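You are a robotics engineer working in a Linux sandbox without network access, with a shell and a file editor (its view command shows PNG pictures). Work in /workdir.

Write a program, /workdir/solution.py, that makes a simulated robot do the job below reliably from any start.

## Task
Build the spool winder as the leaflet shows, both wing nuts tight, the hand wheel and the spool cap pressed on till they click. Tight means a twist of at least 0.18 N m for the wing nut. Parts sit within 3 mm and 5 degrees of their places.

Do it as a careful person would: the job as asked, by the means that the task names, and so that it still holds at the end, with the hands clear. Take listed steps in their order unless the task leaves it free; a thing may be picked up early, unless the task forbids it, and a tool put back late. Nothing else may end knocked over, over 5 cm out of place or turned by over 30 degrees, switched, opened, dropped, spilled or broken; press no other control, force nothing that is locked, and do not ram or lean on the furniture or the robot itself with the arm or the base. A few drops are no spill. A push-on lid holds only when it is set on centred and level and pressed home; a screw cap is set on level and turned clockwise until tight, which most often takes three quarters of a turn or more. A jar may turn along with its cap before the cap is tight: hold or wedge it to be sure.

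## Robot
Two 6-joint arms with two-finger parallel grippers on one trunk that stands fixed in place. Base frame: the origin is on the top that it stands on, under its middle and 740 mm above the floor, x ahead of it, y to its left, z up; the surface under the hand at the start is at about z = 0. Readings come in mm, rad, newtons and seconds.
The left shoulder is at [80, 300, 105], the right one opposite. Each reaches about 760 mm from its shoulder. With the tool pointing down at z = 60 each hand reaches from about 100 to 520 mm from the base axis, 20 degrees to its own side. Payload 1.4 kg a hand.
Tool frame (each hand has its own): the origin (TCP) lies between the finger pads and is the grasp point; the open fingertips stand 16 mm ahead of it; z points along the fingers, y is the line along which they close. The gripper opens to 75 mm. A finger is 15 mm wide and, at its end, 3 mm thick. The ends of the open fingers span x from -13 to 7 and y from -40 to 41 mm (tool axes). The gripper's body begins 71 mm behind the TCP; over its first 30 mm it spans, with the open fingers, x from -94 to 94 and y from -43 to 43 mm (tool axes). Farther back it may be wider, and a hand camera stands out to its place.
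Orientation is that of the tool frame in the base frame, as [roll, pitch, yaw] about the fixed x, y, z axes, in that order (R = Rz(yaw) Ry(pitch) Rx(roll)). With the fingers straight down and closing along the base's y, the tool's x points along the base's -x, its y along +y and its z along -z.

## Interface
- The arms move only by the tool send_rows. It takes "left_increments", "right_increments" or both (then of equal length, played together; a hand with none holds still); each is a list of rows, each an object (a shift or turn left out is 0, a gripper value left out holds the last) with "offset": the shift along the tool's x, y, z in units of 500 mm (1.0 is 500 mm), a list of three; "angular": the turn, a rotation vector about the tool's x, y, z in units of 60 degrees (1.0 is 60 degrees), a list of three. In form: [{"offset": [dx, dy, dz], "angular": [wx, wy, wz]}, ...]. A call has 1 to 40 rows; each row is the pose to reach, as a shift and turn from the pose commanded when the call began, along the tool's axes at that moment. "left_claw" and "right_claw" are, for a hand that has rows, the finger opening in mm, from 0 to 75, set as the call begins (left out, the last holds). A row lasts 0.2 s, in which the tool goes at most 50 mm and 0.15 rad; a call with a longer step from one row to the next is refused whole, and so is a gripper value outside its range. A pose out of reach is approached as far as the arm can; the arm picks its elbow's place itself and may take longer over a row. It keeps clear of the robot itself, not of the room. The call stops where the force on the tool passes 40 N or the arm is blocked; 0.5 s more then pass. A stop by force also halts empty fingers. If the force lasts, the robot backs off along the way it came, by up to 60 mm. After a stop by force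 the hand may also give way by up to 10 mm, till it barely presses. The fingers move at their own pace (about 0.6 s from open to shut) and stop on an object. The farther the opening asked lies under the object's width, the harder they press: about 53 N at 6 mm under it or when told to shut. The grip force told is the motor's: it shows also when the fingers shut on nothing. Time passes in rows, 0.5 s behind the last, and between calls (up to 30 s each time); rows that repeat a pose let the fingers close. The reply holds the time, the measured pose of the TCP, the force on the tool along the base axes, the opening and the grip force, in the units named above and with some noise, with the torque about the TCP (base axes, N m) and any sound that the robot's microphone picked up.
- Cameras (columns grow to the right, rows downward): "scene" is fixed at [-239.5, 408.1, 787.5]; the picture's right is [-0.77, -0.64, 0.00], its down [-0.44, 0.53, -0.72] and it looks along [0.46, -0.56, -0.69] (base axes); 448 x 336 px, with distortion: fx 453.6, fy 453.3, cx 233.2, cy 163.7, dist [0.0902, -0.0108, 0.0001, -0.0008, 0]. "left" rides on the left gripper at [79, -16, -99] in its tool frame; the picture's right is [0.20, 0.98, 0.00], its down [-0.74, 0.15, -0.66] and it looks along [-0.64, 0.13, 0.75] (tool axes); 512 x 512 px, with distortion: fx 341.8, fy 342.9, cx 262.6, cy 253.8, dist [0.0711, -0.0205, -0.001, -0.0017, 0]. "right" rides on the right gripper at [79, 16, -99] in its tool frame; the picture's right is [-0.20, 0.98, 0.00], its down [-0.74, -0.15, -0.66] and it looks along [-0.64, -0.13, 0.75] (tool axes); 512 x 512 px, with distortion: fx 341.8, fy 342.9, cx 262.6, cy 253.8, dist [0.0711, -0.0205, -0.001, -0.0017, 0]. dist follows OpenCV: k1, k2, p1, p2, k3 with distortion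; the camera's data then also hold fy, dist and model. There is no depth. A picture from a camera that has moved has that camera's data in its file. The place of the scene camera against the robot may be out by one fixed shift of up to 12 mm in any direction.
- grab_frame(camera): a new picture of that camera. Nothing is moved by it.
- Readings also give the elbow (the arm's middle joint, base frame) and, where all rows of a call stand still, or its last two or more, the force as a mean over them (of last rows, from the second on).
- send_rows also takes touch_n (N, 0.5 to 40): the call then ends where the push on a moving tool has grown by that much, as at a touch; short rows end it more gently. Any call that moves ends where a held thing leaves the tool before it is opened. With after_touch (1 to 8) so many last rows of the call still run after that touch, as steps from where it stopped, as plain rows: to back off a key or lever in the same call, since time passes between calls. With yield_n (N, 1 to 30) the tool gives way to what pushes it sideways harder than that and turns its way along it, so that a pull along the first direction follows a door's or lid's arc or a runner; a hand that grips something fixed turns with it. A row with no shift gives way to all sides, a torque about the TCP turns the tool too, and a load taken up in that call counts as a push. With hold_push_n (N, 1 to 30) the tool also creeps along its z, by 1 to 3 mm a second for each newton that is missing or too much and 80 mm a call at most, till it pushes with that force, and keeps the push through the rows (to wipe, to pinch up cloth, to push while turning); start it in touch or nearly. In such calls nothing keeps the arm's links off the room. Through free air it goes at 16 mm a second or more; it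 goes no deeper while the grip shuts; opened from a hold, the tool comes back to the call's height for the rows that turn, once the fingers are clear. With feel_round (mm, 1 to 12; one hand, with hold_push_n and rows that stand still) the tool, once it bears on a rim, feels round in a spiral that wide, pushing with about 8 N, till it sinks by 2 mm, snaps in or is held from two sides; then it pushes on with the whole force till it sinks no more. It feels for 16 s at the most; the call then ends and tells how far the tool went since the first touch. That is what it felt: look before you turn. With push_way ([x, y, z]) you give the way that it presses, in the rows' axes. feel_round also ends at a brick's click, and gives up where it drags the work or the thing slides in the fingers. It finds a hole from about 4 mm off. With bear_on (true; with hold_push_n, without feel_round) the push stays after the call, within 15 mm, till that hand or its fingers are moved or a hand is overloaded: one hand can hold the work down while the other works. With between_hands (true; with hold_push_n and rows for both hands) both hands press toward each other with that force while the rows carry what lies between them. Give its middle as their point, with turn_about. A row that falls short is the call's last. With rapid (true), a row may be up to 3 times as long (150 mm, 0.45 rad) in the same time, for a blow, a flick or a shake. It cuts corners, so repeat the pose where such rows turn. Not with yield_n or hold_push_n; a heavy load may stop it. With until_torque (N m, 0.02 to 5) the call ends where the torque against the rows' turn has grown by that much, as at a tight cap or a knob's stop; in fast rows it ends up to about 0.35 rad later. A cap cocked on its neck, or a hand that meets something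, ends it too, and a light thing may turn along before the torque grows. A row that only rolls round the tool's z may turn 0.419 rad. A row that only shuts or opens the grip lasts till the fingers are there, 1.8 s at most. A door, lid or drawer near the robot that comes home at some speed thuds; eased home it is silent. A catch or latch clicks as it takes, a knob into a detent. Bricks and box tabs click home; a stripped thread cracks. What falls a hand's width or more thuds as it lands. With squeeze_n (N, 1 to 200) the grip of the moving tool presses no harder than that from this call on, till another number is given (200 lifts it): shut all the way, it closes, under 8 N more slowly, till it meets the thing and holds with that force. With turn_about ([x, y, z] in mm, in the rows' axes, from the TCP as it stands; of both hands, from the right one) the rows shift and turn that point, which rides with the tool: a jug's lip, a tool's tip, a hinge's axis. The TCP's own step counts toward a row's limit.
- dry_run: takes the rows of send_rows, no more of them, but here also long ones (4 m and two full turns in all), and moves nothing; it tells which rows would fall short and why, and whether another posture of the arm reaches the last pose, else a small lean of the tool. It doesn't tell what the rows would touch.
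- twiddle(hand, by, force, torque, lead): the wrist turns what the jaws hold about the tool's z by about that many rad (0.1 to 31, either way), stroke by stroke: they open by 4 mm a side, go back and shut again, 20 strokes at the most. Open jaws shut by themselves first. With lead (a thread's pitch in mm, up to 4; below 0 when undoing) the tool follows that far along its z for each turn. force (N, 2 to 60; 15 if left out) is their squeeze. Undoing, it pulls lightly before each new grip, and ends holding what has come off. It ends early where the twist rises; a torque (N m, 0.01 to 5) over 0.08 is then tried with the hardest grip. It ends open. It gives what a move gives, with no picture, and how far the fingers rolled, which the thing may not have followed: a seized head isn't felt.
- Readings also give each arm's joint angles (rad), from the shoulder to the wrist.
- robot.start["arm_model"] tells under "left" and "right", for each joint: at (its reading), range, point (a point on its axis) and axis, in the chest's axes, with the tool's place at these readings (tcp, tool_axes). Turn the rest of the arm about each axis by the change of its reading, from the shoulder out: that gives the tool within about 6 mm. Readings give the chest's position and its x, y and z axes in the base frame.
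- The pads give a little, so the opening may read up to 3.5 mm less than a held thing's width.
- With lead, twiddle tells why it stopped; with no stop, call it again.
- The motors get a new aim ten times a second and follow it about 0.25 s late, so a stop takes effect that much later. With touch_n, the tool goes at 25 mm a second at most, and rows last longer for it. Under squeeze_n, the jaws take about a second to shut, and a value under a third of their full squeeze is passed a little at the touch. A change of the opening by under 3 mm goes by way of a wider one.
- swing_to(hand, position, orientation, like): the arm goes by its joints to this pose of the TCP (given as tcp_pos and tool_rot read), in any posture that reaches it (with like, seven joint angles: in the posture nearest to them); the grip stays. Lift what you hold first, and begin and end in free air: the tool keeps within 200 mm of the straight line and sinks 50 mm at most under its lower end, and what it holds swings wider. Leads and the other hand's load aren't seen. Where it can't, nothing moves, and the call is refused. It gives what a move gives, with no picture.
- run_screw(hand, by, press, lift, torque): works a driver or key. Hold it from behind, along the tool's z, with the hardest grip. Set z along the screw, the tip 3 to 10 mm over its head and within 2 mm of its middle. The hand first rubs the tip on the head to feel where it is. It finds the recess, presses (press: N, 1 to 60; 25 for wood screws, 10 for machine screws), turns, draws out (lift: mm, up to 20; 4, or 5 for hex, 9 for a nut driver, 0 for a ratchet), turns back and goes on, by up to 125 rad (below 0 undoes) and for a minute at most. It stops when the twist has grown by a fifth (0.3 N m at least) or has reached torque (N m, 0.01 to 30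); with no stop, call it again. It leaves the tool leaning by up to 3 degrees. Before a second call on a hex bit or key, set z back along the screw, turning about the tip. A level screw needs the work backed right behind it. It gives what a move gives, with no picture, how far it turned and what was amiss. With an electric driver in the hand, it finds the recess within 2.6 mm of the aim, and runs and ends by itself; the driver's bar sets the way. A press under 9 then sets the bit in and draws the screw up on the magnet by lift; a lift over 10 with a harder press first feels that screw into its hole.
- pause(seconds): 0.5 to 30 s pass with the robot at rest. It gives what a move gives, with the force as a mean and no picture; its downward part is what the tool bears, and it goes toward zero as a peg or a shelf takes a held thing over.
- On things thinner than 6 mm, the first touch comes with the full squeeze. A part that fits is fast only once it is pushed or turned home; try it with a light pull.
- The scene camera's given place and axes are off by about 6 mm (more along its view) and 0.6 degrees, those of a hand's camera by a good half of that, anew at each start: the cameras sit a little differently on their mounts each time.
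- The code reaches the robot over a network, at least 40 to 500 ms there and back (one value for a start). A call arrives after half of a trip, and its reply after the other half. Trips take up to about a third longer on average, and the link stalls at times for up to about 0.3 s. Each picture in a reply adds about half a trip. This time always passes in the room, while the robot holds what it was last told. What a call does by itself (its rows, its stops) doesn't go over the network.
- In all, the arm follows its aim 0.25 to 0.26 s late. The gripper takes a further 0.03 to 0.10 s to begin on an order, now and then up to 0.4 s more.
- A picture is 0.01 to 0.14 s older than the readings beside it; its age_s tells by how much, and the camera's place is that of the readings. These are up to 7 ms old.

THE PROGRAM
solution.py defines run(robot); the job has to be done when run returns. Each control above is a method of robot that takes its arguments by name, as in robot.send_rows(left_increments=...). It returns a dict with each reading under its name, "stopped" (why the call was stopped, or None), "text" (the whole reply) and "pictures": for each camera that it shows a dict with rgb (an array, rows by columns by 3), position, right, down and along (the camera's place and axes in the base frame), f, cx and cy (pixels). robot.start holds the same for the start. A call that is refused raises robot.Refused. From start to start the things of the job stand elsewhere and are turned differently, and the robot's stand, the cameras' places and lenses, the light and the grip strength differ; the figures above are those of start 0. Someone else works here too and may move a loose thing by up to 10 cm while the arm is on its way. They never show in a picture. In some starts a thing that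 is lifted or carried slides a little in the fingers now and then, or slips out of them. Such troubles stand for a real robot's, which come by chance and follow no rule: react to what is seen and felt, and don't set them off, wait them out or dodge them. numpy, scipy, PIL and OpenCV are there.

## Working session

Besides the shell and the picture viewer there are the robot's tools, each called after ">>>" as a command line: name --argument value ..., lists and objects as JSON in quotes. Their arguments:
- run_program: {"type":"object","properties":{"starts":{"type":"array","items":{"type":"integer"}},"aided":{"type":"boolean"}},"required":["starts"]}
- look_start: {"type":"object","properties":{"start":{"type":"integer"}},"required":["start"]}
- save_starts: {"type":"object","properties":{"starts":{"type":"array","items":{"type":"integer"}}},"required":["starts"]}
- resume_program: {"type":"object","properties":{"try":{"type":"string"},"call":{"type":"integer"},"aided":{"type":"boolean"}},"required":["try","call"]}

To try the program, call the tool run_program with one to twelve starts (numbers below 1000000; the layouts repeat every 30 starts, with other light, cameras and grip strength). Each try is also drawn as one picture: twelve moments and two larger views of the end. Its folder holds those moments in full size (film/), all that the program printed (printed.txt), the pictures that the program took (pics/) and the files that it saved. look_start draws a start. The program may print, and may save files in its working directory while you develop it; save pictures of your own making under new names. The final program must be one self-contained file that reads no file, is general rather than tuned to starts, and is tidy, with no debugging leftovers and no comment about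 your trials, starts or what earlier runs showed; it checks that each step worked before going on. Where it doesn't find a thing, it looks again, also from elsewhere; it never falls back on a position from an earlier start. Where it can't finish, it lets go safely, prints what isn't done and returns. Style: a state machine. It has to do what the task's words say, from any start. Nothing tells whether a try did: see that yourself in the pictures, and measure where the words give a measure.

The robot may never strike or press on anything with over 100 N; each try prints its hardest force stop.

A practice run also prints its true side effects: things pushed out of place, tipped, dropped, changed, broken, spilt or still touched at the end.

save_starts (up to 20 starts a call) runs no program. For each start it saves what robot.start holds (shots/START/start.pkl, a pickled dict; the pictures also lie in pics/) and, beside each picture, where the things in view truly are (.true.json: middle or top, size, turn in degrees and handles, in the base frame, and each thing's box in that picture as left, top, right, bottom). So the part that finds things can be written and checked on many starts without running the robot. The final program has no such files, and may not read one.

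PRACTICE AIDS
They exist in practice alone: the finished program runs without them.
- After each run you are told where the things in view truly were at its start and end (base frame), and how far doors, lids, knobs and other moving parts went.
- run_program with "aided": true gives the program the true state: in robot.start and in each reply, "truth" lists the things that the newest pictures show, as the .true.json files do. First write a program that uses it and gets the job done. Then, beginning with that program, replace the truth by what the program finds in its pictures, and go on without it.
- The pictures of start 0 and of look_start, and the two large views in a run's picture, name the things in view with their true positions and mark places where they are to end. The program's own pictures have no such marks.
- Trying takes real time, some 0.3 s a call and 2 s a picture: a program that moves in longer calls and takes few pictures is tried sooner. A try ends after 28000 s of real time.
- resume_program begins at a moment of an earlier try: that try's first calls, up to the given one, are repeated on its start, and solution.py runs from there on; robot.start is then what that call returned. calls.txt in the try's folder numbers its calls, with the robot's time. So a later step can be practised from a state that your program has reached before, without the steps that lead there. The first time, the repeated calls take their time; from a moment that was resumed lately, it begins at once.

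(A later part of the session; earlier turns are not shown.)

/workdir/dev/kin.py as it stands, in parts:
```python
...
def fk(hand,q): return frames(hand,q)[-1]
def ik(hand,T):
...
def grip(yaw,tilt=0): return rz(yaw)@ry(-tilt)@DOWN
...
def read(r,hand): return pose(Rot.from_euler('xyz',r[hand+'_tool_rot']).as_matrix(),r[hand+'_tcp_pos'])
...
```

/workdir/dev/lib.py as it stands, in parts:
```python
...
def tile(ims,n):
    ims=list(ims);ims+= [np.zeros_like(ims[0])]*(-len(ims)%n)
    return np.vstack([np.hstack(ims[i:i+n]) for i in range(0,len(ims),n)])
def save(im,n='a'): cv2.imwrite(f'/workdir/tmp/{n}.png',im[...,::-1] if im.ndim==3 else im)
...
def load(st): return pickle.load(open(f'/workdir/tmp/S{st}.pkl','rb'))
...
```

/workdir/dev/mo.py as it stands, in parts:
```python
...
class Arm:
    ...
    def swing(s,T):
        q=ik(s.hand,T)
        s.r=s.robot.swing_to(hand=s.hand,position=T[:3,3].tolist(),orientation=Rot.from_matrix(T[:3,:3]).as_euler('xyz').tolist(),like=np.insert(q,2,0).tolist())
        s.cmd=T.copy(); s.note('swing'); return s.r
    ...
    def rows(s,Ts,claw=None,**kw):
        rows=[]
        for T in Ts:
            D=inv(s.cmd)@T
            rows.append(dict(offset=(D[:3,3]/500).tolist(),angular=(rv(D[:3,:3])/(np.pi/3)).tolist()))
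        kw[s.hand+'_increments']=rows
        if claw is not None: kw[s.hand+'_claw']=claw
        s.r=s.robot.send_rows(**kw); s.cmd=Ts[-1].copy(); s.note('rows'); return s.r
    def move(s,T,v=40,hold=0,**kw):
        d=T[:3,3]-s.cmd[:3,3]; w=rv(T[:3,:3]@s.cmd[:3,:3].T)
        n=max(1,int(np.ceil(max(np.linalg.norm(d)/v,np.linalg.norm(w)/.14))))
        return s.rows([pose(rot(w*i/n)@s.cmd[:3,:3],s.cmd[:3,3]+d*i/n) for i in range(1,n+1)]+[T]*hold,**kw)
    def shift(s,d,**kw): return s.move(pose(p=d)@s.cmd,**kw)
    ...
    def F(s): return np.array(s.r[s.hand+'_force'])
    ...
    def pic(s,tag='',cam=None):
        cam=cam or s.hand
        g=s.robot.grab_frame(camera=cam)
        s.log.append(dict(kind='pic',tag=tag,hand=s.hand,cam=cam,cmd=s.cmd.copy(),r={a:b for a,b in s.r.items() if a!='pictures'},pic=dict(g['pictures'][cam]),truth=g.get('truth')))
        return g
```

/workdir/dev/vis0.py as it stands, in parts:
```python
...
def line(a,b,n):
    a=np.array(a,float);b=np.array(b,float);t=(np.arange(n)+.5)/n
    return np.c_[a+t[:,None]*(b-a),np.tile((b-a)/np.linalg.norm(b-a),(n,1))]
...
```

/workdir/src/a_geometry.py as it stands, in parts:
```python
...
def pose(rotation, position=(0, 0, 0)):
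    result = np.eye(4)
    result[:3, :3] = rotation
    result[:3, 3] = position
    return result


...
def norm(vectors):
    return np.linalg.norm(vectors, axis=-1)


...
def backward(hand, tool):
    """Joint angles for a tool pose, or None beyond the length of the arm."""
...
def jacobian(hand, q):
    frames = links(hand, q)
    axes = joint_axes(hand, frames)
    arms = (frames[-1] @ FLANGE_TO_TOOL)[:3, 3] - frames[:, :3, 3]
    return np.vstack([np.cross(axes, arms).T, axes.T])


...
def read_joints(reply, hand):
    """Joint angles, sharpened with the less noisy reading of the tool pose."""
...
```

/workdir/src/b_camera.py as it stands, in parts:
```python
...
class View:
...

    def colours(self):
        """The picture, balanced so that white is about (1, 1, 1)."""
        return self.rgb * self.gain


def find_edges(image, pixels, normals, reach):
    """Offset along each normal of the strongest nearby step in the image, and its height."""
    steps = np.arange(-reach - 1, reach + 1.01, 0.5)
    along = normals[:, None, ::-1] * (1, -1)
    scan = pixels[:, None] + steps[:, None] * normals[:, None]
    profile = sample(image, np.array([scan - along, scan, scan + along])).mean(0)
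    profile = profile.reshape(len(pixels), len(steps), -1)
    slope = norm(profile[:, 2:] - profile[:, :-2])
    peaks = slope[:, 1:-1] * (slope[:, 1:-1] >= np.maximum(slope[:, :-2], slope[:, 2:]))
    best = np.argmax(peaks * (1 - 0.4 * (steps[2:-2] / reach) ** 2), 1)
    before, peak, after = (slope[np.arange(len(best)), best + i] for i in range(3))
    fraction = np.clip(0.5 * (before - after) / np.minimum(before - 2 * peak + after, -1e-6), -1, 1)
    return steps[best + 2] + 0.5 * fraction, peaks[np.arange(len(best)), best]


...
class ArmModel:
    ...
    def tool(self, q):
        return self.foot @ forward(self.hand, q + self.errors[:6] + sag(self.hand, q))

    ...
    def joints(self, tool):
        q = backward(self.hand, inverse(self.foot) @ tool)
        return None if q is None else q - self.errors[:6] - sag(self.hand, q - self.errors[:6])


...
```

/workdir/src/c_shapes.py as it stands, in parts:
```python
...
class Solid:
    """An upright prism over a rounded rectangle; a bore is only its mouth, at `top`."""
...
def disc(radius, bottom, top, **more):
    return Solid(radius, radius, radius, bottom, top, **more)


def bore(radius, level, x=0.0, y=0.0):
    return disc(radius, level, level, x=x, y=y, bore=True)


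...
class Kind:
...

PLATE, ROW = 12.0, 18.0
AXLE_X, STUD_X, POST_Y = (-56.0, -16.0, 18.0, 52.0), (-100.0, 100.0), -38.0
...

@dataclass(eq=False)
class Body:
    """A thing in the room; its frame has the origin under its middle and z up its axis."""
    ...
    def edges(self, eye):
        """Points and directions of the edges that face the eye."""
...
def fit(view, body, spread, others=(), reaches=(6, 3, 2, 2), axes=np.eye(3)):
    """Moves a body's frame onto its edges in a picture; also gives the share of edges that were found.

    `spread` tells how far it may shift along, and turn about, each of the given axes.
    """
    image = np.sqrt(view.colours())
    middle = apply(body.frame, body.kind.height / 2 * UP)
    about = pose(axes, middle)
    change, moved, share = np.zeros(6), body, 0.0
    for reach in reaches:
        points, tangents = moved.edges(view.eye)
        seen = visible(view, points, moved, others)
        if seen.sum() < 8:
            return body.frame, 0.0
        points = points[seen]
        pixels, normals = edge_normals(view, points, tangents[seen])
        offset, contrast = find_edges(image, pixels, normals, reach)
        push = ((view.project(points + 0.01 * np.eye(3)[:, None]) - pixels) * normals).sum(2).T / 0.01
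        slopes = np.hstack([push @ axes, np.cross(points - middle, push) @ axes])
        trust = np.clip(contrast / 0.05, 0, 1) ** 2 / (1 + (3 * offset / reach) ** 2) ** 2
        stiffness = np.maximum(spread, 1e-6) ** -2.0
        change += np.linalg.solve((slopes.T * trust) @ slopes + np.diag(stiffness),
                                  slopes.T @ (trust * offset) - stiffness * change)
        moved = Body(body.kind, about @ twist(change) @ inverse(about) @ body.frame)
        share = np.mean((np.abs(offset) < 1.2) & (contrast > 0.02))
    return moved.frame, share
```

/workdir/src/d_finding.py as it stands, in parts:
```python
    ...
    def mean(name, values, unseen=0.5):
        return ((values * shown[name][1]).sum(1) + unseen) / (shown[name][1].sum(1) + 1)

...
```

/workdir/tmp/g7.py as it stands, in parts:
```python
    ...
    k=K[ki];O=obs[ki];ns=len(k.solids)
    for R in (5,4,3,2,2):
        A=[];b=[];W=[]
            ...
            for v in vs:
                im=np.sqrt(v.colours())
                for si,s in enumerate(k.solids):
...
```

```bash
cd /workdir && python3 - <<'E'
import re
s=open('src/b_camera.py').read()
s=s.replace("""    slope = norm(profile[:, 2:] - profile[:, :-2])
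""","""    slope = norm((profile[:, 2:] - profile[:, :-2]) / (profile.mean(1, keepdims=True) + 0.03))
""")
s=s.replace('''    def colours(self):''','''    def light(self):
        """The balanced picture in linear light, in which blur does not shift edges."""
        return self.colours() ** 2

    def colours(self):''')
open('src/b_camera.py','w').write(s)
s=open('src/c_shapes.py').read()
s=s.replace("np.sqrt(view.colours())","view.light()").replace("contrast / 0.05","contrast / 0.2").replace("contrast > 0.02","contrast > 0.09")
s=s.replace("PLATE, ROW = 12.0","PLATE, ROW = 14.0")
open('src/c_shapes.py','w').write(s)
E
sed -i 's/np.sqrt(v.colours())/v.light()/; s/c\/.05/c\/.2/; s/for R in (5,4,3,2,2)/for R in (3,2,2,2,2)/' tmp/g7.py
python3 tmp/g7.py 0 3 4 5 6 7 8 > tmp/o1 & python3 tmp/g7.py 1 2 9 10 11 12 13 14 > tmp/o2; wait; cat tmp/o1 tmp/o2
```

```text
base res 0.28 r114.72x53.79 z0.0..14.0 | o r5.06 z14.0..14.0 @0.1,-38.0 | o r4.05 z14.0..14.0 @-55.9,17.9 | o r4.05 z14.0..14.0 @-15.9,18.0 | o r4.05 z14.0..14.0 @18.0,17.9 | o r4.05 z14.0..14.0 @52.0,17.9 | r2.74 z13.7..44.5 @-99.9,18.0 | r2.75 z14.0..44.8 @99.9,17.9
crank gear res 0.45 r6.78 z9.7..25.1 | r5.01 z24.5..35.9
small idler res 0.16 r8.16 z10.4..14.8 | o r4.31 z14.6..14.6
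large idler res 0.17 r8.08 z10.3..14.6 | o r4.30 z14.6..14.6
spindle gear res 0.23 r6.91 z10.0..58.8 | r3.96 z58.3..66.7
pillar res 0.24 r8.02 z0.0..15.3 | o r3.32 z15.5..15.5
wing nut res 0.41 r6.87 z0.0..5.9 | o r3.36 z7.1..7.1
axle holder res 0.37 r82.78x15.89 z0.0..14.1 | o r5.40 z14.0..14.0 @-65.2,-0.0 | o r4.58 z14.2..14.2 @-31.2,-0.0 | o r4.57 z13.8..13.8 | o r4.60 z14.2..14.2 @32.6,0.0 | o r4.64 z14.3..14.3 @64.7,0.0
bridge res 0.16 r110.26x12.30 z0.0..7.8 | o r3.35 z7.9..7.9 @-99.9,-0.0 | o r3.37 z7.9..7.9 @99.9,-0.0 | o r7.60 z7.9..7.9 @-55.9,-0.0 | o r4.59 z7.9..7.9 @-16.0,-0.0 | o r4.60 z7.9..7.9 @18.0,-0.0 | o r7.61 z7.9..7.9 @52.0,-0.0
collar res 0.18 r17.96 z0.0..7.4 | o r7.54 z7.5..7.5
hand wheel res 0.22 r28.12 z11.6..18.5 | r6.26 z18.5..41.1 @18.9,0.0 | o r5.49 z18.9..18.9 @9.0,15.6 | o r5.49 z18.9..18.9 @-9.0,15.6 | o r5.50 z18.9..18.9 @-17.9,0.1 | o r5.50 z18.8..18.8 @-9.0,-15.5 | o r5.53 z18.8..18.8 @9.0,-15.5
spool res 0.22 r28.71 z25.3..25.7 | r28.93 z0.0..0.2 | o r7.58 z25.7..25.7
spool cap res 0.35 r12.71 z0.0..12.9
guide post res 0.22 r7.86 z9.7..46.8 | r4.51 z0.0..10.0 | r2.93 z46.9..63.8
guide roller res 0.19 r10.99 z0.0..13.5 | o r3.28 z13.5..13.5
```

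```bash
cd /workdir && python3 - <<'E'
s=open('src/c_shapes.py').read()
a=s.index('PLATE, ROW =');b=s.index('@dataclass(eq=False)\nclass Body')
s=s[:a]+'''PLATE, ROW = 14.0, 18.0
AXLE_X, STUD_X, POST_Y = (-56.0, -16.0, 18.0, 52.0), (-100.0, 100.0), -38.0
HOLDER_X = (-65.0, -32.5, 0.0, 32.5, 65.0)

BASE = Kind("base", "slate", (
    Solid(114.8, 53.8, 6, 0, PLATE), bore(5.05, PLATE, 0, POST_Y), *(bore(4.05, PLATE, x, ROW) for x in AXLE_X),
    *(disc(2.85, PLATE, 45, x=x, y=ROW, chamfer=0.9, colour="steel") for x in STUD_X)), period=2 * np.pi)
HOLDER = Kind("axle holder", "white", (
    Solid(82.9, 15.9, 4, 0, 14), *(bore(4.8, 14, x) for x in HOLDER_X)), period=np.pi)
AXLE = Kind("axle", "steel", (disc(3.95, 0, 34, chamfer=1),))
CRANK = Kind("crank gear", "red", (
    disc(27.5, 0, 10, crisp=False), disc(6.9, 10, 25), Solid(5, 5, 0, 25, 36, chamfer=1)), period=np.pi / 2, teeth=26)
SMALL_IDLER = Kind("small idler", "yellow", (
    disc(15.5, 0, 10, crisp=False), disc(8.1, 10.2, 14.7, chamfer=0.4), bore(4.3, 14.7)), teeth=14)
LARGE_IDLER = Kind("large idler", "green", (
    disc(21.5, 0, 10, crisp=False), disc(8.1, 10.2, 14.7, chamfer=0.4), bore(4.3, 14.7)), teeth=20)
SPINDLE = Kind("spindle gear", "blue", (
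    disc(15.5, 0, 10, crisp=False), disc(6.9, 10, 58.8, chamfer=1), disc(4, 58.8, 66.7, chamfer=1)), teeth=14)
PILLAR = Kind("pillar", "white", (disc(8, 0, 15.5, chamfer=0.4), bore(3.3, 15.5)))
BRIDGE = Kind("bridge", "white", (
    Solid(110.4, 12.3, 4, 0, 8), *(bore(3.35, 8, x) for x in STUD_X),
    *(bore(r, 8, x) for r, x in zip((7.6, 4.6, 4.6, 7.6), AXLE_X)),
    Solid(3, 9, 0, 7, 8.01, x=-79, colour="red", crisp=False)), period=2 * np.pi)
NUT = Kind("wing nut", "steel", (
    disc(6.9, 0, 7, chamfer=1.3), bore(3.35, 7),
    *(Solid(half, 1.6, 0, low, high, x=side * x, crisp=False) for side in (-1, 1)
      for half, low, high, x in ((2, 3, 7, 9), (3, 7, 11, 10.6), (2.4, 11, 15.5, 12.9)))), period=np.pi)
COLLAR = Kind("collar", "orange", (disc(18, 0, 7.5, chamfer=0.4), bore(7.55, 7.5)))
WHEEL = Kind("hand wheel", "dark", (
    disc(28.1, 11.5, 18.8, chamfer=0.6), disc(12, 0, 11.5, crisp=False),
    disc(6.25, 18.8, 41, x=19, chamfer=1, colour="red"),
    *(bore(5.5, 18.8, 18 * np.cos(a), 18 * np.sin(a)) for a in np.arange(1, 6) * np.pi / 3)), period=2 * np.pi)
SPOOL = Kind("spool", "purple", (
    disc(28.9, 24.2, 25.8, chamfer=0.3), disc(28.9, 0, 1.6), disc(15, 1.6, 24.2, crisp=False), bore(7.6, 25.8)))
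CAP = Kind("spool cap", "blue", (disc(12.8, 0, 13, chamfer=1.1),))
POST = Kind("guide post", "green", (
    disc(7.9, 9.8, 47, chamfer=0.4), disc(4.7, 0, 9.8), disc(2.95, 47, 64, chamfer=0.8, colour="steel")))
ROLLER = Kind("guide roller", "yellow", (disc(11, 0, 13.5, chamfer=0.4), bore(3.3, 13.5)))


'''+s[b:]
open('src/c_shapes.py','w').write(s)
E
cat > solution.py <<'E'
import sys; sys.path.insert(0,'/workdir/dev')
from mo import *
def run(robot):
    log=[];hand='right';a=Arm(robot,hand,log)
    T=pose(grip(0.5,0.1),(330,-140,120));a.swing(T);q0=ik(hand,T)
    def go(seq,tag): a.rows([fk(hand,q0+1e-3*np.array(s)*np.ones(6)) for s in seq]);log[-1]['tag']=tag;log[-1]['seq']=seq
    go([-60,-50,-40,-30],'ramp')
    for x in list(range(-28,1,2))+list(range(-2,-61,-2)): go([x],'step')
    go([-40,-20,0],'ramp');robot.pause(seconds=5);go([0],'wait')
    rng=np.random.default_rng(0)
    for A in (6,10,14,18,24):
        for c in (-8,-4,0,4,8,4,0,-4,-8,-4): go([c+A,c-A,c+A,c-A,c],f'd{A}')
    for k in range(12):
        c=(-3,0,3,1)[k%4];go([c+A*(-1)**(i+k//4) for i,A in enumerate(np.linspace(22,0,12))],'decay')
    pickle.dump(log,open('log.pkl','wb'))
E
```

```text
(no output)
```

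>>> run_program --starts '[0,5,8]' --aided true

```text
start 0: the program crashed; ended at 1 s after 2 calls; force stops 0; side effects: none; picture: runs/010_start0/film.png
truly, at the start (base frame, mm): winder base middle [348.0, -108.0, 23.0], turned -88.0 degrees; steel axle middle [255.0, -291.0, 21.0], turned -90.0 degrees; steel axle middle [255.0, -323.0, 21.0], turned -90.0 degrees; steel axle middle [255.0, -355.0, 21.0], turned -90.0 degrees; steel axle middle [255.0, -387.0, 21.0], turned -90.0 degrees; crank gear middle [166.0, 103.0, 18.0], turned 139.0 degrees; large idler gear middle [158.0, -46.0, 8.0], turned -79.0 degrees; spindle gear middle [266.0, 78.0, 33.0], turned 154.0 degrees; winder pillar middle [224.0, -83.0, 8.0], turned 45.0 degrees; winder pillar middle [422.0, 224.0, 8.0], turned -81.0 degrees; winder bridge middle [458.0, -188.0, 4.0], turned -80.0 degrees; empty sample spool middle [170.0, -282.0, 13.0], turned 92.0 degrees; guide post middle [227.0, -144.0, 32.0], turned 21.0 degrees; guide roller middle [395.0, -380.0, 7.0], turned 172.0 degrees; wing nut middle [422.0, 63.0, 8.0], turned -149.0 degrees; wing nut middle [414.0, 111.0, 8.0], turned -40.0 degrees
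truly, at the end (base frame, mm): winder base middle [348.0, -108.0, 23.0], turned -88.0 degrees; steel axle middle [255.0, -291.0, 21.0], turned -90.0 degrees; steel axle middle [255.0, -323.0, 21.0], turned -90.0 degrees; steel axle middle [255.0, -355.0, 21.0], turned -90.0 degrees; steel axle middle [255.0, -387.0, 21.0], turned -90.0 degrees; crank gear middle [166.0, 103.0, 18.0], turned 139.0 degrees; large idler gear middle [158.0, -46.0, 8.0], turned -79.0 degrees; spindle gear middle [266.0, 78.0, 33.0], turned 154.0 degrees; winder pillar middle [224.0, -83.0, 8.0], turned 45.0 degrees; winder pillar middle [422.0, 224.0, 8.0], turned -81.0 degrees; winder bridge middle [458.0, -188.0, 4.0], turned -80.0 degrees; empty sample spool middle [170.0, -282.0, 13.0], turned 92.0 degrees; guide post middle [227.0, -144.0, 32.0], turned 21.0 degrees; guide roller middle [395.0, -380.0, 7.0], turned 172.0 degrees; wing nut middle [422.0, 63.0, 8.0], turned -149.0 degrees; wing nut middle [414.0, 111.0, 8.0], turned -40.0 degrees
Traceback (most recent call last):
  File "solution.py", line 7, in run
    go([-60,-50,-40,-30],'ramp')
    ~~^^^^^^^^^^^^^^^^^^^^^^^^^^
  File "solution.py", line 6, in go
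    def go(seq,tag): a.rows([fk(hand,q0+1e-3*np.array(s)*np.ones(6)) for s in seq]);log[-1]['tag']=tag;log[-1]['seq']=seq
                     ~~~~~~^^^^^^^^^^^^^^^^^^^^^^^^^^^^^^^^^^^^^^^^^^^^^^^^^^^^^^^^
  File "/workdir/dev/mo.py", line 21, in rows
    s.r=s.robot.send_rows(**kw); s.cmd=Ts[-1].copy(); s.note('rows'); return s.r
        ~~~~~~~~~~~~~~~~~^^^^^^
Refused: row 1 steps farther than a row can; nothing moved

start 5: the program crashed; ended at 1 s after 2 calls; force stops 0; side effects: none; picture: runs/010_start5/film.png
truly, at the start (base frame, mm): winder base middle [345.0, -34.0, 23.0], turned -88.0 degrees; crank gear middle [404.0, 166.0, 18.0], turned 41.0 degrees; small idler gear middle [185.0, -26.0, 8.0], turned 97.0 degrees; large idler gear middle [201.0, -106.0, 8.0], turned 52.0 degrees; spindle gear middle [327.0, 288.0, 33.0], turned -119.0 degrees; winder pillar middle [374.0, 270.0, 8.0], turned -104.0 degrees; winder bridge middle [470.0, -50.0, 4.0], turned -84.0 degrees; spool collar middle [169.0, -248.0, 4.0], turned -157.0 degrees; empty sample spool middle [345.0, -344.0, 13.0], turned -142.0 degrees; guide post middle [442.0, -301.0, 32.0], turned -115.0 degrees; guide roller middle [504.0, -338.0, 7.0], turned 66.0 degrees; wing nut middle [142.0, 136.0, 8.0], turned 74.0 degrees; wing nut middle [214.0, 231.0, 8.0], turned -7.0 degrees; hand wheel middle [122.0, -152.0, 21.0], turned -95.0 degrees; spool cap middle [466.0, -393.0, 7.0], turned -111.0 degrees; fluted nut middle [400.0, 340.0, 6.0], turned -90.0 degrees
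truly, at the end (base frame, mm): winder base middle [345.0, -34.0, 23.0], turned -88.0 degrees; crank gear middle [404.0, 166.0, 18.0], turned 41.0 degrees; small idler gear middle [185.0, -26.0, 8.0], turned 97.0 degrees; large idler gear middle [201.0, -106.0, 8.0], turned 52.0 degrees; spindle gear middle [327.0, 288.0, 33.0], turned -119.0 degrees; winder pillar middle [374.0, 270.0, 8.0], turned -104.0 degrees; winder bridge middle [470.0, -50.0, 4.0], turned -84.0 degrees; spool collar middle [169.0, -248.0, 4.0], turned -157.0 degrees; empty sample spool middle [345.0, -344.0, 13.0], turned -142.0 degrees; wing nut middle [142.0, 136.0, 8.0], turned 74.0 degrees; wing nut middle [214.0, 231.0, 8.0], turned -7.0 degrees; hand wheel middle [122.0, -152.0, 21.0], turned -95.0 degrees; fluted nut middle [400.0, 340.0, 6.0], turned -90.0 degrees; fluted nut middle [335.0, 350.0, 6.0], turned -90.0 degrees; flat fuse middle [255.0, 317.0, 16.0], turned -90.0 degrees; flat fuse middle [255.0, 345.0, 16.0], turned -90.0 degrees
Traceback (most recent call last):
  File "solution.py", line 7, in run
    go([-60,-50,-40,-30],'ramp')
    ~~^^^^^^^^^^^^^^^^^^^^^^^^^^
  File "solution.py", line 6, in go
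    def go(seq,tag): a.rows([fk(hand,q0+1e-3*np.array(s)*np.ones(6)) for s in seq]);log[-1]['tag']=tag;log[-1]['seq']=seq
                     ~~~~~~^^^^^^^^^^^^^^^^^^^^^^^^^^^^^^^^^^^^^^^^^^^^^^^^^^^^^^^^
  File "/workdir/dev/mo.py", line 21, in rows
    s.r=s.robot.send_rows(**kw); s.cmd=Ts[-1].copy(); s.note('rows'); return s.r
        ~~~~~~~~~~~~~~~~~^^^^^^
Refused: row 1 steps farther than a row can; nothing moved

start 8: the program crashed; ended at 1 s after 2 calls; force stops 0; side effects: none; picture: runs/010_start8/film.png
truly, at the start (base frame, mm): winder base middle [339.0, -31.0, 23.0], turned -89.0 degrees; steel axle middle [392.0, -196.0, 21.0], turned -117.0 degrees; steel axle middle [378.0, -225.0, 21.0], turned -117.0 degrees; steel axle middle [363.0, -254.0, 21.0], turned -117.0 degrees; steel axle middle [349.0, -282.0, 21.0], turned -117.0 degrees; crank gear middle [110.0, 39.0, 18.0], turned -65.0 degrees; small idler gear middle [137.0, -87.0, 8.0], turned -32.0 degrees; large idler gear middle [400.0, 206.0, 8.0], turned 16.0 degrees; spindle gear middle [237.0, -7.0, 33.0], turned -163.0 degrees; winder pillar middle [134.0, 146.0, 8.0], turned 71.0 degrees; winder pillar middle [318.0, 283.0, 8.0], turned 131.0 degrees; winder bridge middle [457.0, -29.0, 4.0], turned -100.0 degrees; spool collar middle [267.0, -324.0, 4.0], turned -132.0 degrees; empty sample spool middle [476.0, -365.0, 13.0], turned 169.0 degrees; guide post middle [260.0, -240.0, 32.0], turned -136.0 degrees; guide roller middle [191.0, -109.0, 7.0], turned -48.0 degrees
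truly, at the end (base frame, mm): winder base middle [339.0, -31.0, 23.0], turned -89.0 degrees; steel axle middle [392.0, -196.0, 21.0], turned -117.0 degrees; steel axle middle [378.0, -225.0, 21.0], turned -117.0 degrees; steel axle middle [363.0, -254.0, 21.0], turned -117.0 degrees; crank gear middle [110.0, 39.0, 18.0], turned -65.0 degrees; small idler gear middle [137.0, -87.0, 8.0], turned -32.0 degrees; large idler gear middle [400.0, 206.0, 8.0], turned 16.0 degrees; spindle gear middle [237.0, -7.0, 33.0], turned -163.0 degrees; winder pillar middle [134.0, 146.0, 8.0], turned 71.0 degrees; winder pillar middle [318.0, 283.0, 8.0], turned 131.0 degrees; winder bridge middle [457.0, -29.0, 4.0], turned -100.0 degrees; spool collar middle [267.0, -324.0, 4.0], turned -132.0 degrees; guide post middle [260.0, -240.0, 32.0], turned -136.0 degrees; guide roller middle [191.0, -109.0, 7.0], turned -48.0 degrees; wing nut middle [339.0, 234.0, 8.0], turned -33.0 degrees; wing nut middle [390.0, 142.0, 8.0], turned 154.0 degrees
Traceback (most recent call last):
  File "solution.py", line 7, in run
    go([-60,-50,-40,-30],'ramp')
    ~~^^^^^^^^^^^^^^^^^^^^^^^^^^
  File "solution.py", line 6, in go
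    def go(seq,tag): a.rows([fk(hand,q0+1e-3*np.array(s)*np.ones(6)) for s in seq]);log[-1]['tag']=tag;log[-1]['seq']=seq
                     ~~~~~~^^^^^^^^^^^^^^^^^^^^^^^^^^^^^^^^^^^^^^^^^^^^^^^^^^^^^^^^
  File "/workdir/dev/mo.py", line 21, in rows
    s.r=s.robot.send_rows(**kw); s.cmd=Ts[-1].copy(); s.note('rows'); return s.r
        ~~~~~~~~~~~~~~~~~^^^^^^
Refused: row 1 steps farther than a row can; nothing moved
```

```bash
cd /workdir && sed -i 's/\*np.ones(6))/*np.array([1,1,-1,1,1,1]))/; s/go(\[-60,-50,-40,-30\]/go([-30,-60,-50,-40,-30]/' solution.py
```

```text
(no output)
```

>>> run_program --starts '[0,5]' --aided true

```text
start 0: the program ran to its end; ended at 168 s after 112 calls; force stops 0; side effects: none; picture: runs/011_start0/film.png
truly, at the start (base frame, mm): winder base middle [348.0, -108.0, 23.0], turned -88.0 degrees; steel axle middle [255.0, -291.0, 21.0], turned -90.0 degrees; steel axle middle [255.0, -323.0, 21.0], turned -90.0 degrees; steel axle middle [255.0, -355.0, 21.0], turned -90.0 degrees; steel axle middle [255.0, -387.0, 21.0], turned -90.0 degrees; crank gear middle [166.0, 103.0, 18.0], turned 139.0 degrees; large idler gear middle [158.0, -46.0, 8.0], turned -79.0 degrees; spindle gear middle [266.0, 78.0, 33.0], turned 154.0 degrees; winder pillar middle [224.0, -83.0, 8.0], turned 45.0 degrees; winder pillar middle [422.0, 224.0, 8.0], turned -81.0 degrees; winder bridge middle [458.0, -188.0, 4.0], turned -80.0 degrees; empty sample spool middle [170.0, -282.0, 13.0], turned 92.0 degrees; guide post middle [227.0, -144.0, 32.0], turned 21.0 degrees; guide roller middle [395.0, -380.0, 7.0], turned 172.0 degrees; wing nut middle [422.0, 63.0, 8.0], turned -149.0 degrees; wing nut middle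 [414.0, 111.0, 8.0], turned -40.0 degrees
truly, at the end (base frame, mm): winder base middle [348.0, -108.0, 23.0], turned -88.0 degrees; steel axle middle [255.0, -291.0, 21.0], turned -90.0 degrees; steel axle middle [255.0, -323.0, 21.0], turned -90.0 degrees; steel axle middle [255.0, -355.0, 21.0], turned -90.0 degrees; steel axle middle [255.0, -387.0, 21.0], turned -90.0 degrees; crank gear middle [166.0, 103.0, 18.0], turned 139.0 degrees; large idler gear middle [158.0, -46.0, 8.0], turned -79.0 degrees; spindle gear middle [266.0, 78.0, 33.0], turned 154.0 degrees; winder pillar middle [224.0, -83.0, 8.0], turned 45.0 degrees; winder pillar middle [422.0, 224.0, 8.0], turned -81.0 degrees; winder bridge middle [458.0, -188.0, 4.0], turned -80.0 degrees; empty sample spool middle [170.0, -282.0, 13.0], turned 92.0 degrees; guide post middle [227.0, -144.0, 32.0], turned 21.0 degrees; guide roller middle [395.0, -380.0, 7.0], turned 172.0 degrees; wing nut middle [422.0, 63.0, 8.0], turned -149.0 degrees; wing nut middle [414.0, 111.0, 8.0], turned -40.0 degrees

start 5: the program ran to its end; ended at 173 s after 112 calls; force stops 0; side effects: none; picture: runs/011_start5/film.png
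truly, at the start (base frame, mm): winder base middle [345.0, -34.0, 23.0], turned -88.0 degrees; crank gear middle [404.0, 166.0, 18.0], turned 41.0 degrees; small idler gear middle [185.0, -26.0, 8.0], turned 97.0 degrees; large idler gear middle [201.0, -106.0, 8.0], turned 52.0 degrees; spindle gear middle [327.0, 288.0, 33.0], turned -119.0 degrees; winder pillar middle [374.0, 270.0, 8.0], turned -104.0 degrees; winder bridge middle [470.0, -50.0, 4.0], turned -84.0 degrees; spool collar middle [169.0, -248.0, 4.0], turned -157.0 degrees; empty sample spool middle [345.0, -344.0, 13.0], turned -142.0 degrees; guide post middle [442.0, -301.0, 32.0], turned -115.0 degrees; guide roller middle [504.0, -338.0, 7.0], turned 66.0 degrees; wing nut middle [142.0, 136.0, 8.0], turned 74.0 degrees; wing nut middle [214.0, 231.0, 8.0], turned -7.0 degrees; hand wheel middle [122.0, -152.0, 21.0], turned -95.0 degrees; spool cap middle [466.0, -393.0, 7.0], turned -111.0 degrees; fluted nut middle [400.0, 340.0, 6.0], turned -90.0 degrees
truly, at the end (base frame, mm): winder base middle [345.0, -34.0, 23.0], turned -88.0 degrees; crank gear middle [404.0, 166.0, 18.0], turned 41.0 degrees; small idler gear middle [185.0, -26.0, 8.0], turned 97.0 degrees; large idler gear middle [201.0, -106.0, 8.0], turned 52.0 degrees; spindle gear middle [327.0, 288.0, 33.0], turned -119.0 degrees; winder pillar middle [374.0, 270.0, 8.0], turned -104.0 degrees; winder bridge middle [470.0, -50.0, 4.0], turned -84.0 degrees; spool collar middle [169.0, -248.0, 4.0], turned -157.0 degrees; empty sample spool middle [345.0, -344.0, 13.0], turned -142.0 degrees; wing nut middle [142.0, 136.0, 8.0], turned 74.0 degrees; wing nut middle [214.0, 231.0, 8.0], turned -7.0 degrees; hand wheel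 middle [122.0, -152.0, 21.0], turned -95.0 degrees; fluted nut middle [400.0, 340.0, 6.0], turned -90.0 degrees; fluted nut middle [335.0, 350.0, 6.0], turned -90.0 degrees; flat fuse middle [255.0, 317.0, 16.0], turned -90.0 degrees; flat fuse middle [255.0, 345.0, 16.0], turned -90.0 degrees
```

```bash
cd /workdir && python3 -c "import matplotlib" ; cat > dev/plot.py <<'E'
import cv2,numpy as np
COL=[(220,0,0),(0,150,0),(0,0,220),(200,130,0),(160,0,160),(0,150,150)]
def plot(series,w=750,h=150,title='',lim=None):
    im=np.full((h,w,3),255,'u1');S=[(np.arange(len(s)),np.array(s)) if not isinstance(s,tuple) else s for s in series]
    X=np.concatenate([s[0] for s in S]);Y=np.concatenate([s[1] for s in S]);lo,hi=lim or (Y.min(),Y.max()+1e-9)
    f=lambda x,y:np.c_[35+(x-X.min())/(np.ptp(X)+1e-9)*(w-40),h-8-(np.array(y)-lo)/(hi-lo)*(h-16)].astype('i4')
    st=10**np.floor(np.log10((hi-lo)/2));st*=5 if (hi-lo)/st>12 else 2 if (hi-lo)/st>7 else 1
    for y in np.arange(np.ceil(lo/st)*st,hi+1e-9,st): v=int(f(X[:1],[y])[0,1]);cv2.line(im,(35,v),(w,v),(210,)*3);cv2.putText(im,'%g'%round(y,4),(0,v+4),0,.35,(0,0,0))
    for (x,y),c in zip(S,COL*3):
        p=f(x,y);cv2.polylines(im,[p],False,c,1,cv2.LINE_AA)
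        for u in p: cv2.circle(im,tuple(map(int,u)),1,c,-1)
    cv2.putText(im,title,(40,12),0,.45,(0,0,0));return im
E
cat > tmp/h1.py <<'E'
import sys; sys.path.insert(0,'dev')
from lib import *
from plot import plot
ims=[];R=[]
for d in sorted(glob.glob('runs/011*')):
    L=pickle.load(open(d+'/log.pkl','rb'));q0=backward('right',L[0]['cmd']);S=np.array([1,1,-1,1,1,1])
    R.append(np.array([1e3*(read_joints(l['r'],'right')-backward('right',l['cmd']))*S for l in L[1:]]))
c=np.array([l['seq'][-1] for l in L[1:]]);n=48
for j in range(6): ims+=[plot([r[:n,j] for r in R],500,title=f'J{j+1} read-cmd steps'),plot([r[n:,j]+c[n:] for r in R]+[c[n:]],1000,title='dither 6,10,14,18,24, decay')]
save(tile(ims,2))
E
python3 tmp/h1.py
```

```text
Traceback (most recent call last):
  File "<string>", line 1, in <module>
    import matplotlib
ModuleNotFoundError: No module named 'matplotlib'
```

View /workdir/tmp/a.png

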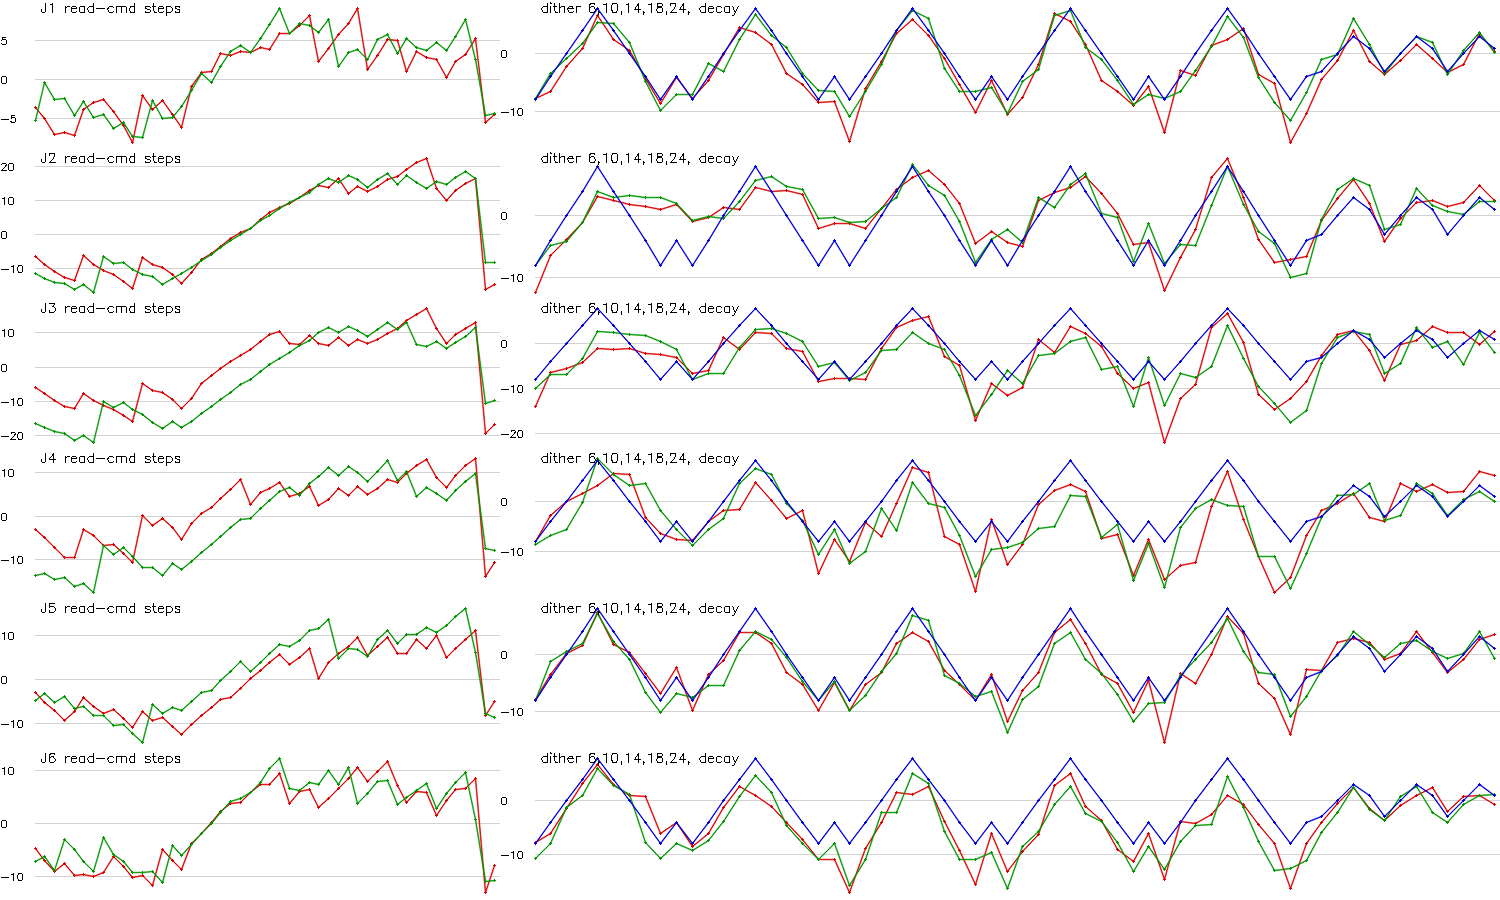

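```bash
cd /workdir && cat > tmp/h2.py <<'E'
import sys; sys.path.insert(0,'dev')
from lib import *
for d in sorted(glob.glob('runs/011*'))+['runs/009_start3','runs/009_start6']:
    L=[l for l in pickle.load(open(d+'/log.pkl','rb')) if l['kind']!='pic' and l['hand']=='right']
    Q=np.array([read_joints(l['r'],'right') for l in L]);E=Q-np.array([backward('right',l['cmd']) for l in L])
    T=np.array([jacobian('right',q).T@np.r_[np.array(l['r']['right_force'])/1000,l['r']['right_torque']] for q,l in zip(Q,L)])
    c=np.array([np.polyfit(E[:,j],T[:,j],1) for j in range(6)]);print(d,'K',c[:,0],'bias',c[:,1],'res mrad',1e3*((T-c[:,1])/c[:,0]-E).std(0),'mean e',1e3*E.mean(0))
J=jacobian('right',backward('right',pose(DOWN,(350,-200,40))));print(J[:3]@np.diag(1/c[:,0])@J[:3].T/1000)
print(L[-1]['r']['text'])
E
python3 tmp/h2.py
```

```text
runs/011_start0 K [ 14.82 -15.25  43.53 -22.77  -5.63   3.85] bias [ 0.01  0.09  0.06  0.04 -0.01 -0.  ] res mrad [10.2  11.17  7.21 11.24 14.24  9.19] mean e [-0.77  1.56  1.19 -0.72 -1.03 -1.53]
runs/011_start5 K [ 11.29 -10.45  39.09 -28.23  -3.38   3.15] bias [ 0.02  0.07 -0.03 -0.03 -0.01  0.  ] res mrad [13.92 16.86  8.06  8.59 25.53  9.97] mean e [-0.04  1.6   2.94 -2.11 -0.29 -1.8 ]
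runs/009_start3 K [22.65 -9.97 43.97 45.4  -1.97  2.03] bias [-0.02  0.05  0.04  0.16 -0.02  0.01] res mrad [ 5.02 17.62  8.03  6.93 47.91 16.37] mean e [ 1.78  1.25 -1.5  -4.26 -1.21 -0.51]
runs/009_start6 K [ 3.52  1.92 38.45  7.34  0.49  1.15] bias [ 0.02 -0.01 -0.15 -0.15 -0.03 -0.  ] res mrad [ 34.58 113.1    8.82  51.86 107.35  28.58] mean e [ 1.32  4.15 -1.22 -3.58 -1.85  0.69]
[[ 19.07 -20.28   8.28]
 [-20.28  78.42   6.95]
 [  8.28   6.95  44.24]]
t: 90.1
left_tcp_pos: [227.1, 300.8, 154.4]
left_tool_rot: [3.138, 0.007, -3.136]
left_force: [1.1, -0.8, -0.3]
left_mean force: [0.24, -0.05, 0.17]
left_torque: [0.01, 0.01, -0.01]
left_gripper_width: 0.0
left_gripper_force: 43.5
left_joint angles: [0.0, -0.232, 0.0, 1.911, 1.454, 1.574, 0.005]
left_elbow: [19.1, 300.2, 361.7]
right_tcp_pos: [227.3, -299.7, 156.0]
right_tool_rot: [3.138, 0.012, -3.135]
right_force: [-0.6, 0.3, -1.1]
right_mean force: [-0.12, 0.52, 0.07]
right_torque: [-0.01, -0.09, 0.03]
right_gripper_width: 0.0
right_gripper_force: 42.9
right_joint angles: [0.0, -0.236, 0.0, 1.906, 1.457, 1.567, -0.007]
right_elbow: [17.8, -299.9, 362.0]
right joints allow a turn about the tool's z of: [1.92, -1.92]
chest position: [-0.1, -0.1, 105.1]
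chest axes: [[1.0, 0.0, 0.0], [0.0, 1.0, 0.0], [0.0, 0.0, 1.0]]
```

```bash
cd /workdir && cat > tmp/h2.py <<'E'
import sys; sys.path.insert(0,'dev')
from lib import *
L=[l for l in pickle.load(open('runs/011_start0/log.pkl','rb'))]
for l in L[2:48:5]: print(1e3*(read_joints(l['r'],'right')-backward('right',l['cmd'])),l['r']['right_force'],l['r']['right_torque'])
E=[];T=[]
for d in ['runs/007_start6','runs/009_start6','runs/009_start3','runs/009_start2','runs/009_start1']:
    L=[l for l in pickle.load(open(d+'/log.pkl','rb')) if l['kind']!='pic' and l['hand']=='right']
    Q=np.array([read_joints(l['r'],'right') for l in L]);E+=list(Q-np.array([backward('right',l['cmd']) for l in L]))
    T+=[jacobian('right',q).T@np.r_[np.array(l['r']['right_force'])/1000,l['r']['right_torque']] for q,l in zip(Q,L)]
E=np.array(E);T=np.array(T);k=np.abs(E).max(1)<.04;E=E[k];T=T[k];c=np.linalg.lstsq(E,T,rcond=None)[0];print(c.T,(E@c-T).std(0),T.std(0))
E
python3 tmp/h2.py
```

```text
[-4.93 -8.66  7.79 -4.83 -5.14 -7.09] [-1.3, -0.5, -0.8] [0.03, -0.03, 0.05]
[ -2.98  -8.65   9.83  -4.39  -6.08 -10.08] [-1.4, -0.6, -0.7] [0.05, -0.01, 0.07]
[-2.03 -6.8   4.87  0.06 -7.17 -9.83] [-1.1, -1.1, -1.6] [0.04, 0.01, 0.02]
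[ -0.95 -11.14   9.16  -1.55 -10.13  -3.82] [-0.6, -0.6, -1.5] [0.02, -0.02, 0.0]
[ 3.59  0.72 -3.26  8.5  -2.    3.98] [-0.7, -0.6, -0.1] [0.01, 0.03, -0.03]
[ 5.89  9.1  -6.98  4.49  3.31  3.68] [2.0, 0.9, 1.5] [-0.04, 0.04, 0.02]
[ 5.69 16.56 -8.63  6.41  5.79  6.7 ] [0.3, 0.6, -0.6] [-0.02, 0.01, -0.02]
[ 5.09 16.32 -9.9   8.38  9.42 11.8 ] [0.6, 1.3, 0.7] [-0.01, 0.01, -0.01]
[  2.5   13.62 -11.25   8.79   9.86   1.42] [2.8, 2.0, 1.2] [-0.01, 0.04, -0.05]
[ -5.42 -16.22  19.23 -13.73  -8.14 -13.02] [-1.1, -1.6, -1.5] [0.04, -0.01, 0.01]
[[ 15.48   1.49  -2.13   2.41   1.4   -1.95]
 [  8.92   4.12  18.52  -6.6   -2.22  -3.27]
 [  4.38 -10.08  38.58  -6.01   1.68  -3.35]
 [ -4.38 -14.56  18.98  -4.48   4.9   -2.06]
 [-10.8   -0.48  -0.51   1.42   1.73  -1.16]
 [  1.6   -0.8    0.79  -2.01  -0.5    2.38]] [0.17 0.23 0.35 0.25 0.09 0.05] [0.19 0.32 0.6  0.39 0.1  0.06]
```

```bash
cd /workdir && python3 - <<'E'
import sys; sys.path.insert(0,'dev')
from lib import *
pickle.dump({st:load(st)[1] for st in range(12)},open('tmp/models.pkl','wb'))
E
cat > solution.py <<'E'
import sys,os; sys.path.insert(0,'/workdir/dev')
from mo import *
import lib
def run(robot):
    log=[];hand='right';a=Arm(robot,hand,log);sys.stdout=open('out.txt','w')
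    m=pickle.load(open('/workdir/tmp/models.pkl','rb'))[int(os.getcwd().split('start')[-1])][hand]
    N=lambda T:fk(hand,m.joints(T))
    def show(tag):
        q=lib.read_joints(a.r,hand);c=ik(hand,a.cmd);log[-1]['tag']=tag
        print(tag,'t',a.r['t'],'cmd',m.tool(c)[:3,3],'is',m.tool(q)[:3,3],'dq',(1e3*(q-c)).round(),a.r['right_force'],a.r['right_torque'],a.r['stopped'])
    for p,yaw,tilt in (((330,-400),0,0),((300,-460),.9,.3)):
        P=lambda z,d=(0,0):N(pose(grip(yaw,tilt),(p[0]+d[0],p[1]+d[1],z)))
        a.swing(P(120));a.move(P(30),claw=10);show('above')
        for z in (22,18,15,12,9,6,3,0,-4,-8): 
            a.move(P(z));show('press')
            if a.F()[2]>27: break
        a.pic()
        for d in ((4,0),(-4,0),(0,4),(0,-4),(0,0)): a.move(P(z,d));show('side')
        for z in (6,12,16,20,30): a.move(P(z));show('up')
        a.move(P(0),v=3,touch_n=4);show('touch');print(a.r['text'][:200])
        a.rows([a.cmd]);show('hold')
        a.shift((0,0,30));q=ik(hand,a.cmd);a.rows([fk(hand,q+1e-3*A*(-1)**i*np.array([1,1,-1,1,1,1])) for i,A in enumerate(np.linspace(24,0,12))]);show('dith')
        a.swing(P(60));a.move(P(20));a.rows([a.cmd]*12,hold_push_n=8);show('push');print(a.r['text'][:200])
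        a.rows([a.cmd]);show('hold')
        a.shift((0,0,30));q=ik(hand,a.cmd);a.rows([fk(hand,q+1e-3*A*(-1)**i*np.array([1,1,-1,1,1,1])) for i,A in enumerate(np.linspace(24,0,12))]);show('dith')
        a.swing(P(120))
    pickle.dump(log,open('log.pkl','wb'));sys.stdout.close();sys.stdout=sys.__stdout__
E
```

```text
(no output)
```

>>> run_program --starts '[0]' --aided true

```text
start 0: the program ran to its end; ended at 75 s after 68 calls; force stops 0; side effects: none; picture: runs/012_start0/film.png
truly, at the start (base frame, mm): winder base middle [348.0, -108.0, 23.0], turned -88.0 degrees; steel axle middle [255.0, -291.0, 21.0], turned -90.0 degrees; steel axle middle [255.0, -323.0, 21.0], turned -90.0 degrees; steel axle middle [255.0, -355.0, 21.0], turned -90.0 degrees; steel axle middle [255.0, -387.0, 21.0], turned -90.0 degrees; crank gear middle [166.0, 103.0, 18.0], turned 139.0 degrees; large idler gear middle [158.0, -46.0, 8.0], turned -79.0 degrees; spindle gear middle [266.0, 78.0, 33.0], turned 154.0 degrees; winder pillar middle [224.0, -83.0, 8.0], turned 45.0 degrees; winder pillar middle [422.0, 224.0, 8.0], turned -81.0 degrees; winder bridge middle [458.0, -188.0, 4.0], turned -80.0 degrees; empty sample spool middle [170.0, -282.0, 13.0], turned 92.0 degrees; guide post middle [227.0, -144.0, 32.0], turned 21.0 degrees; guide roller middle [395.0, -380.0, 7.0], turned 172.0 degrees; wing nut middle [422.0, 63.0, 8.0], turned -149.0 degrees; wing nut middle [414.0, 111.0, 8.0], turned -40.0 degrees
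truly, at the end (base frame, mm): winder base middle [348.0, -108.0, 23.0], turned -88.0 degrees; steel axle middle [255.0, -291.0, 21.0], turned -90.0 degrees; steel axle middle [255.0, -323.0, 21.0], turned -90.0 degrees; steel axle middle [255.0, -355.0, 21.0], turned -90.0 degrees; steel axle middle [255.0, -387.0, 21.0], turned -90.0 degrees; crank gear middle [166.0, 103.0, 18.0], turned 139.0 degrees; large idler gear middle [158.0, -46.0, 8.0], turned -79.0 degrees; spindle gear middle [266.0, 78.0, 33.0], turned 154.0 degrees; winder pillar middle [224.0, -83.0, 8.0], turned 45.0 degrees; winder pillar middle [422.0, 224.0, 8.0], turned -81.0 degrees; winder bridge middle [458.0, -188.0, 4.0], turned -80.0 degrees; empty sample spool middle [170.0, -282.0, 13.0], turned 92.0 degrees; guide post middle [227.0, -144.0, 32.0], turned 21.0 degrees; guide roller middle [395.0, -380.0, 7.0], turned 172.0 degrees; wing nut middle [422.0, 63.0, 8.0], turned -149.0 degrees; wing nut middle [414.0, 111.0, 8.0], turned -40.0 degrees
```

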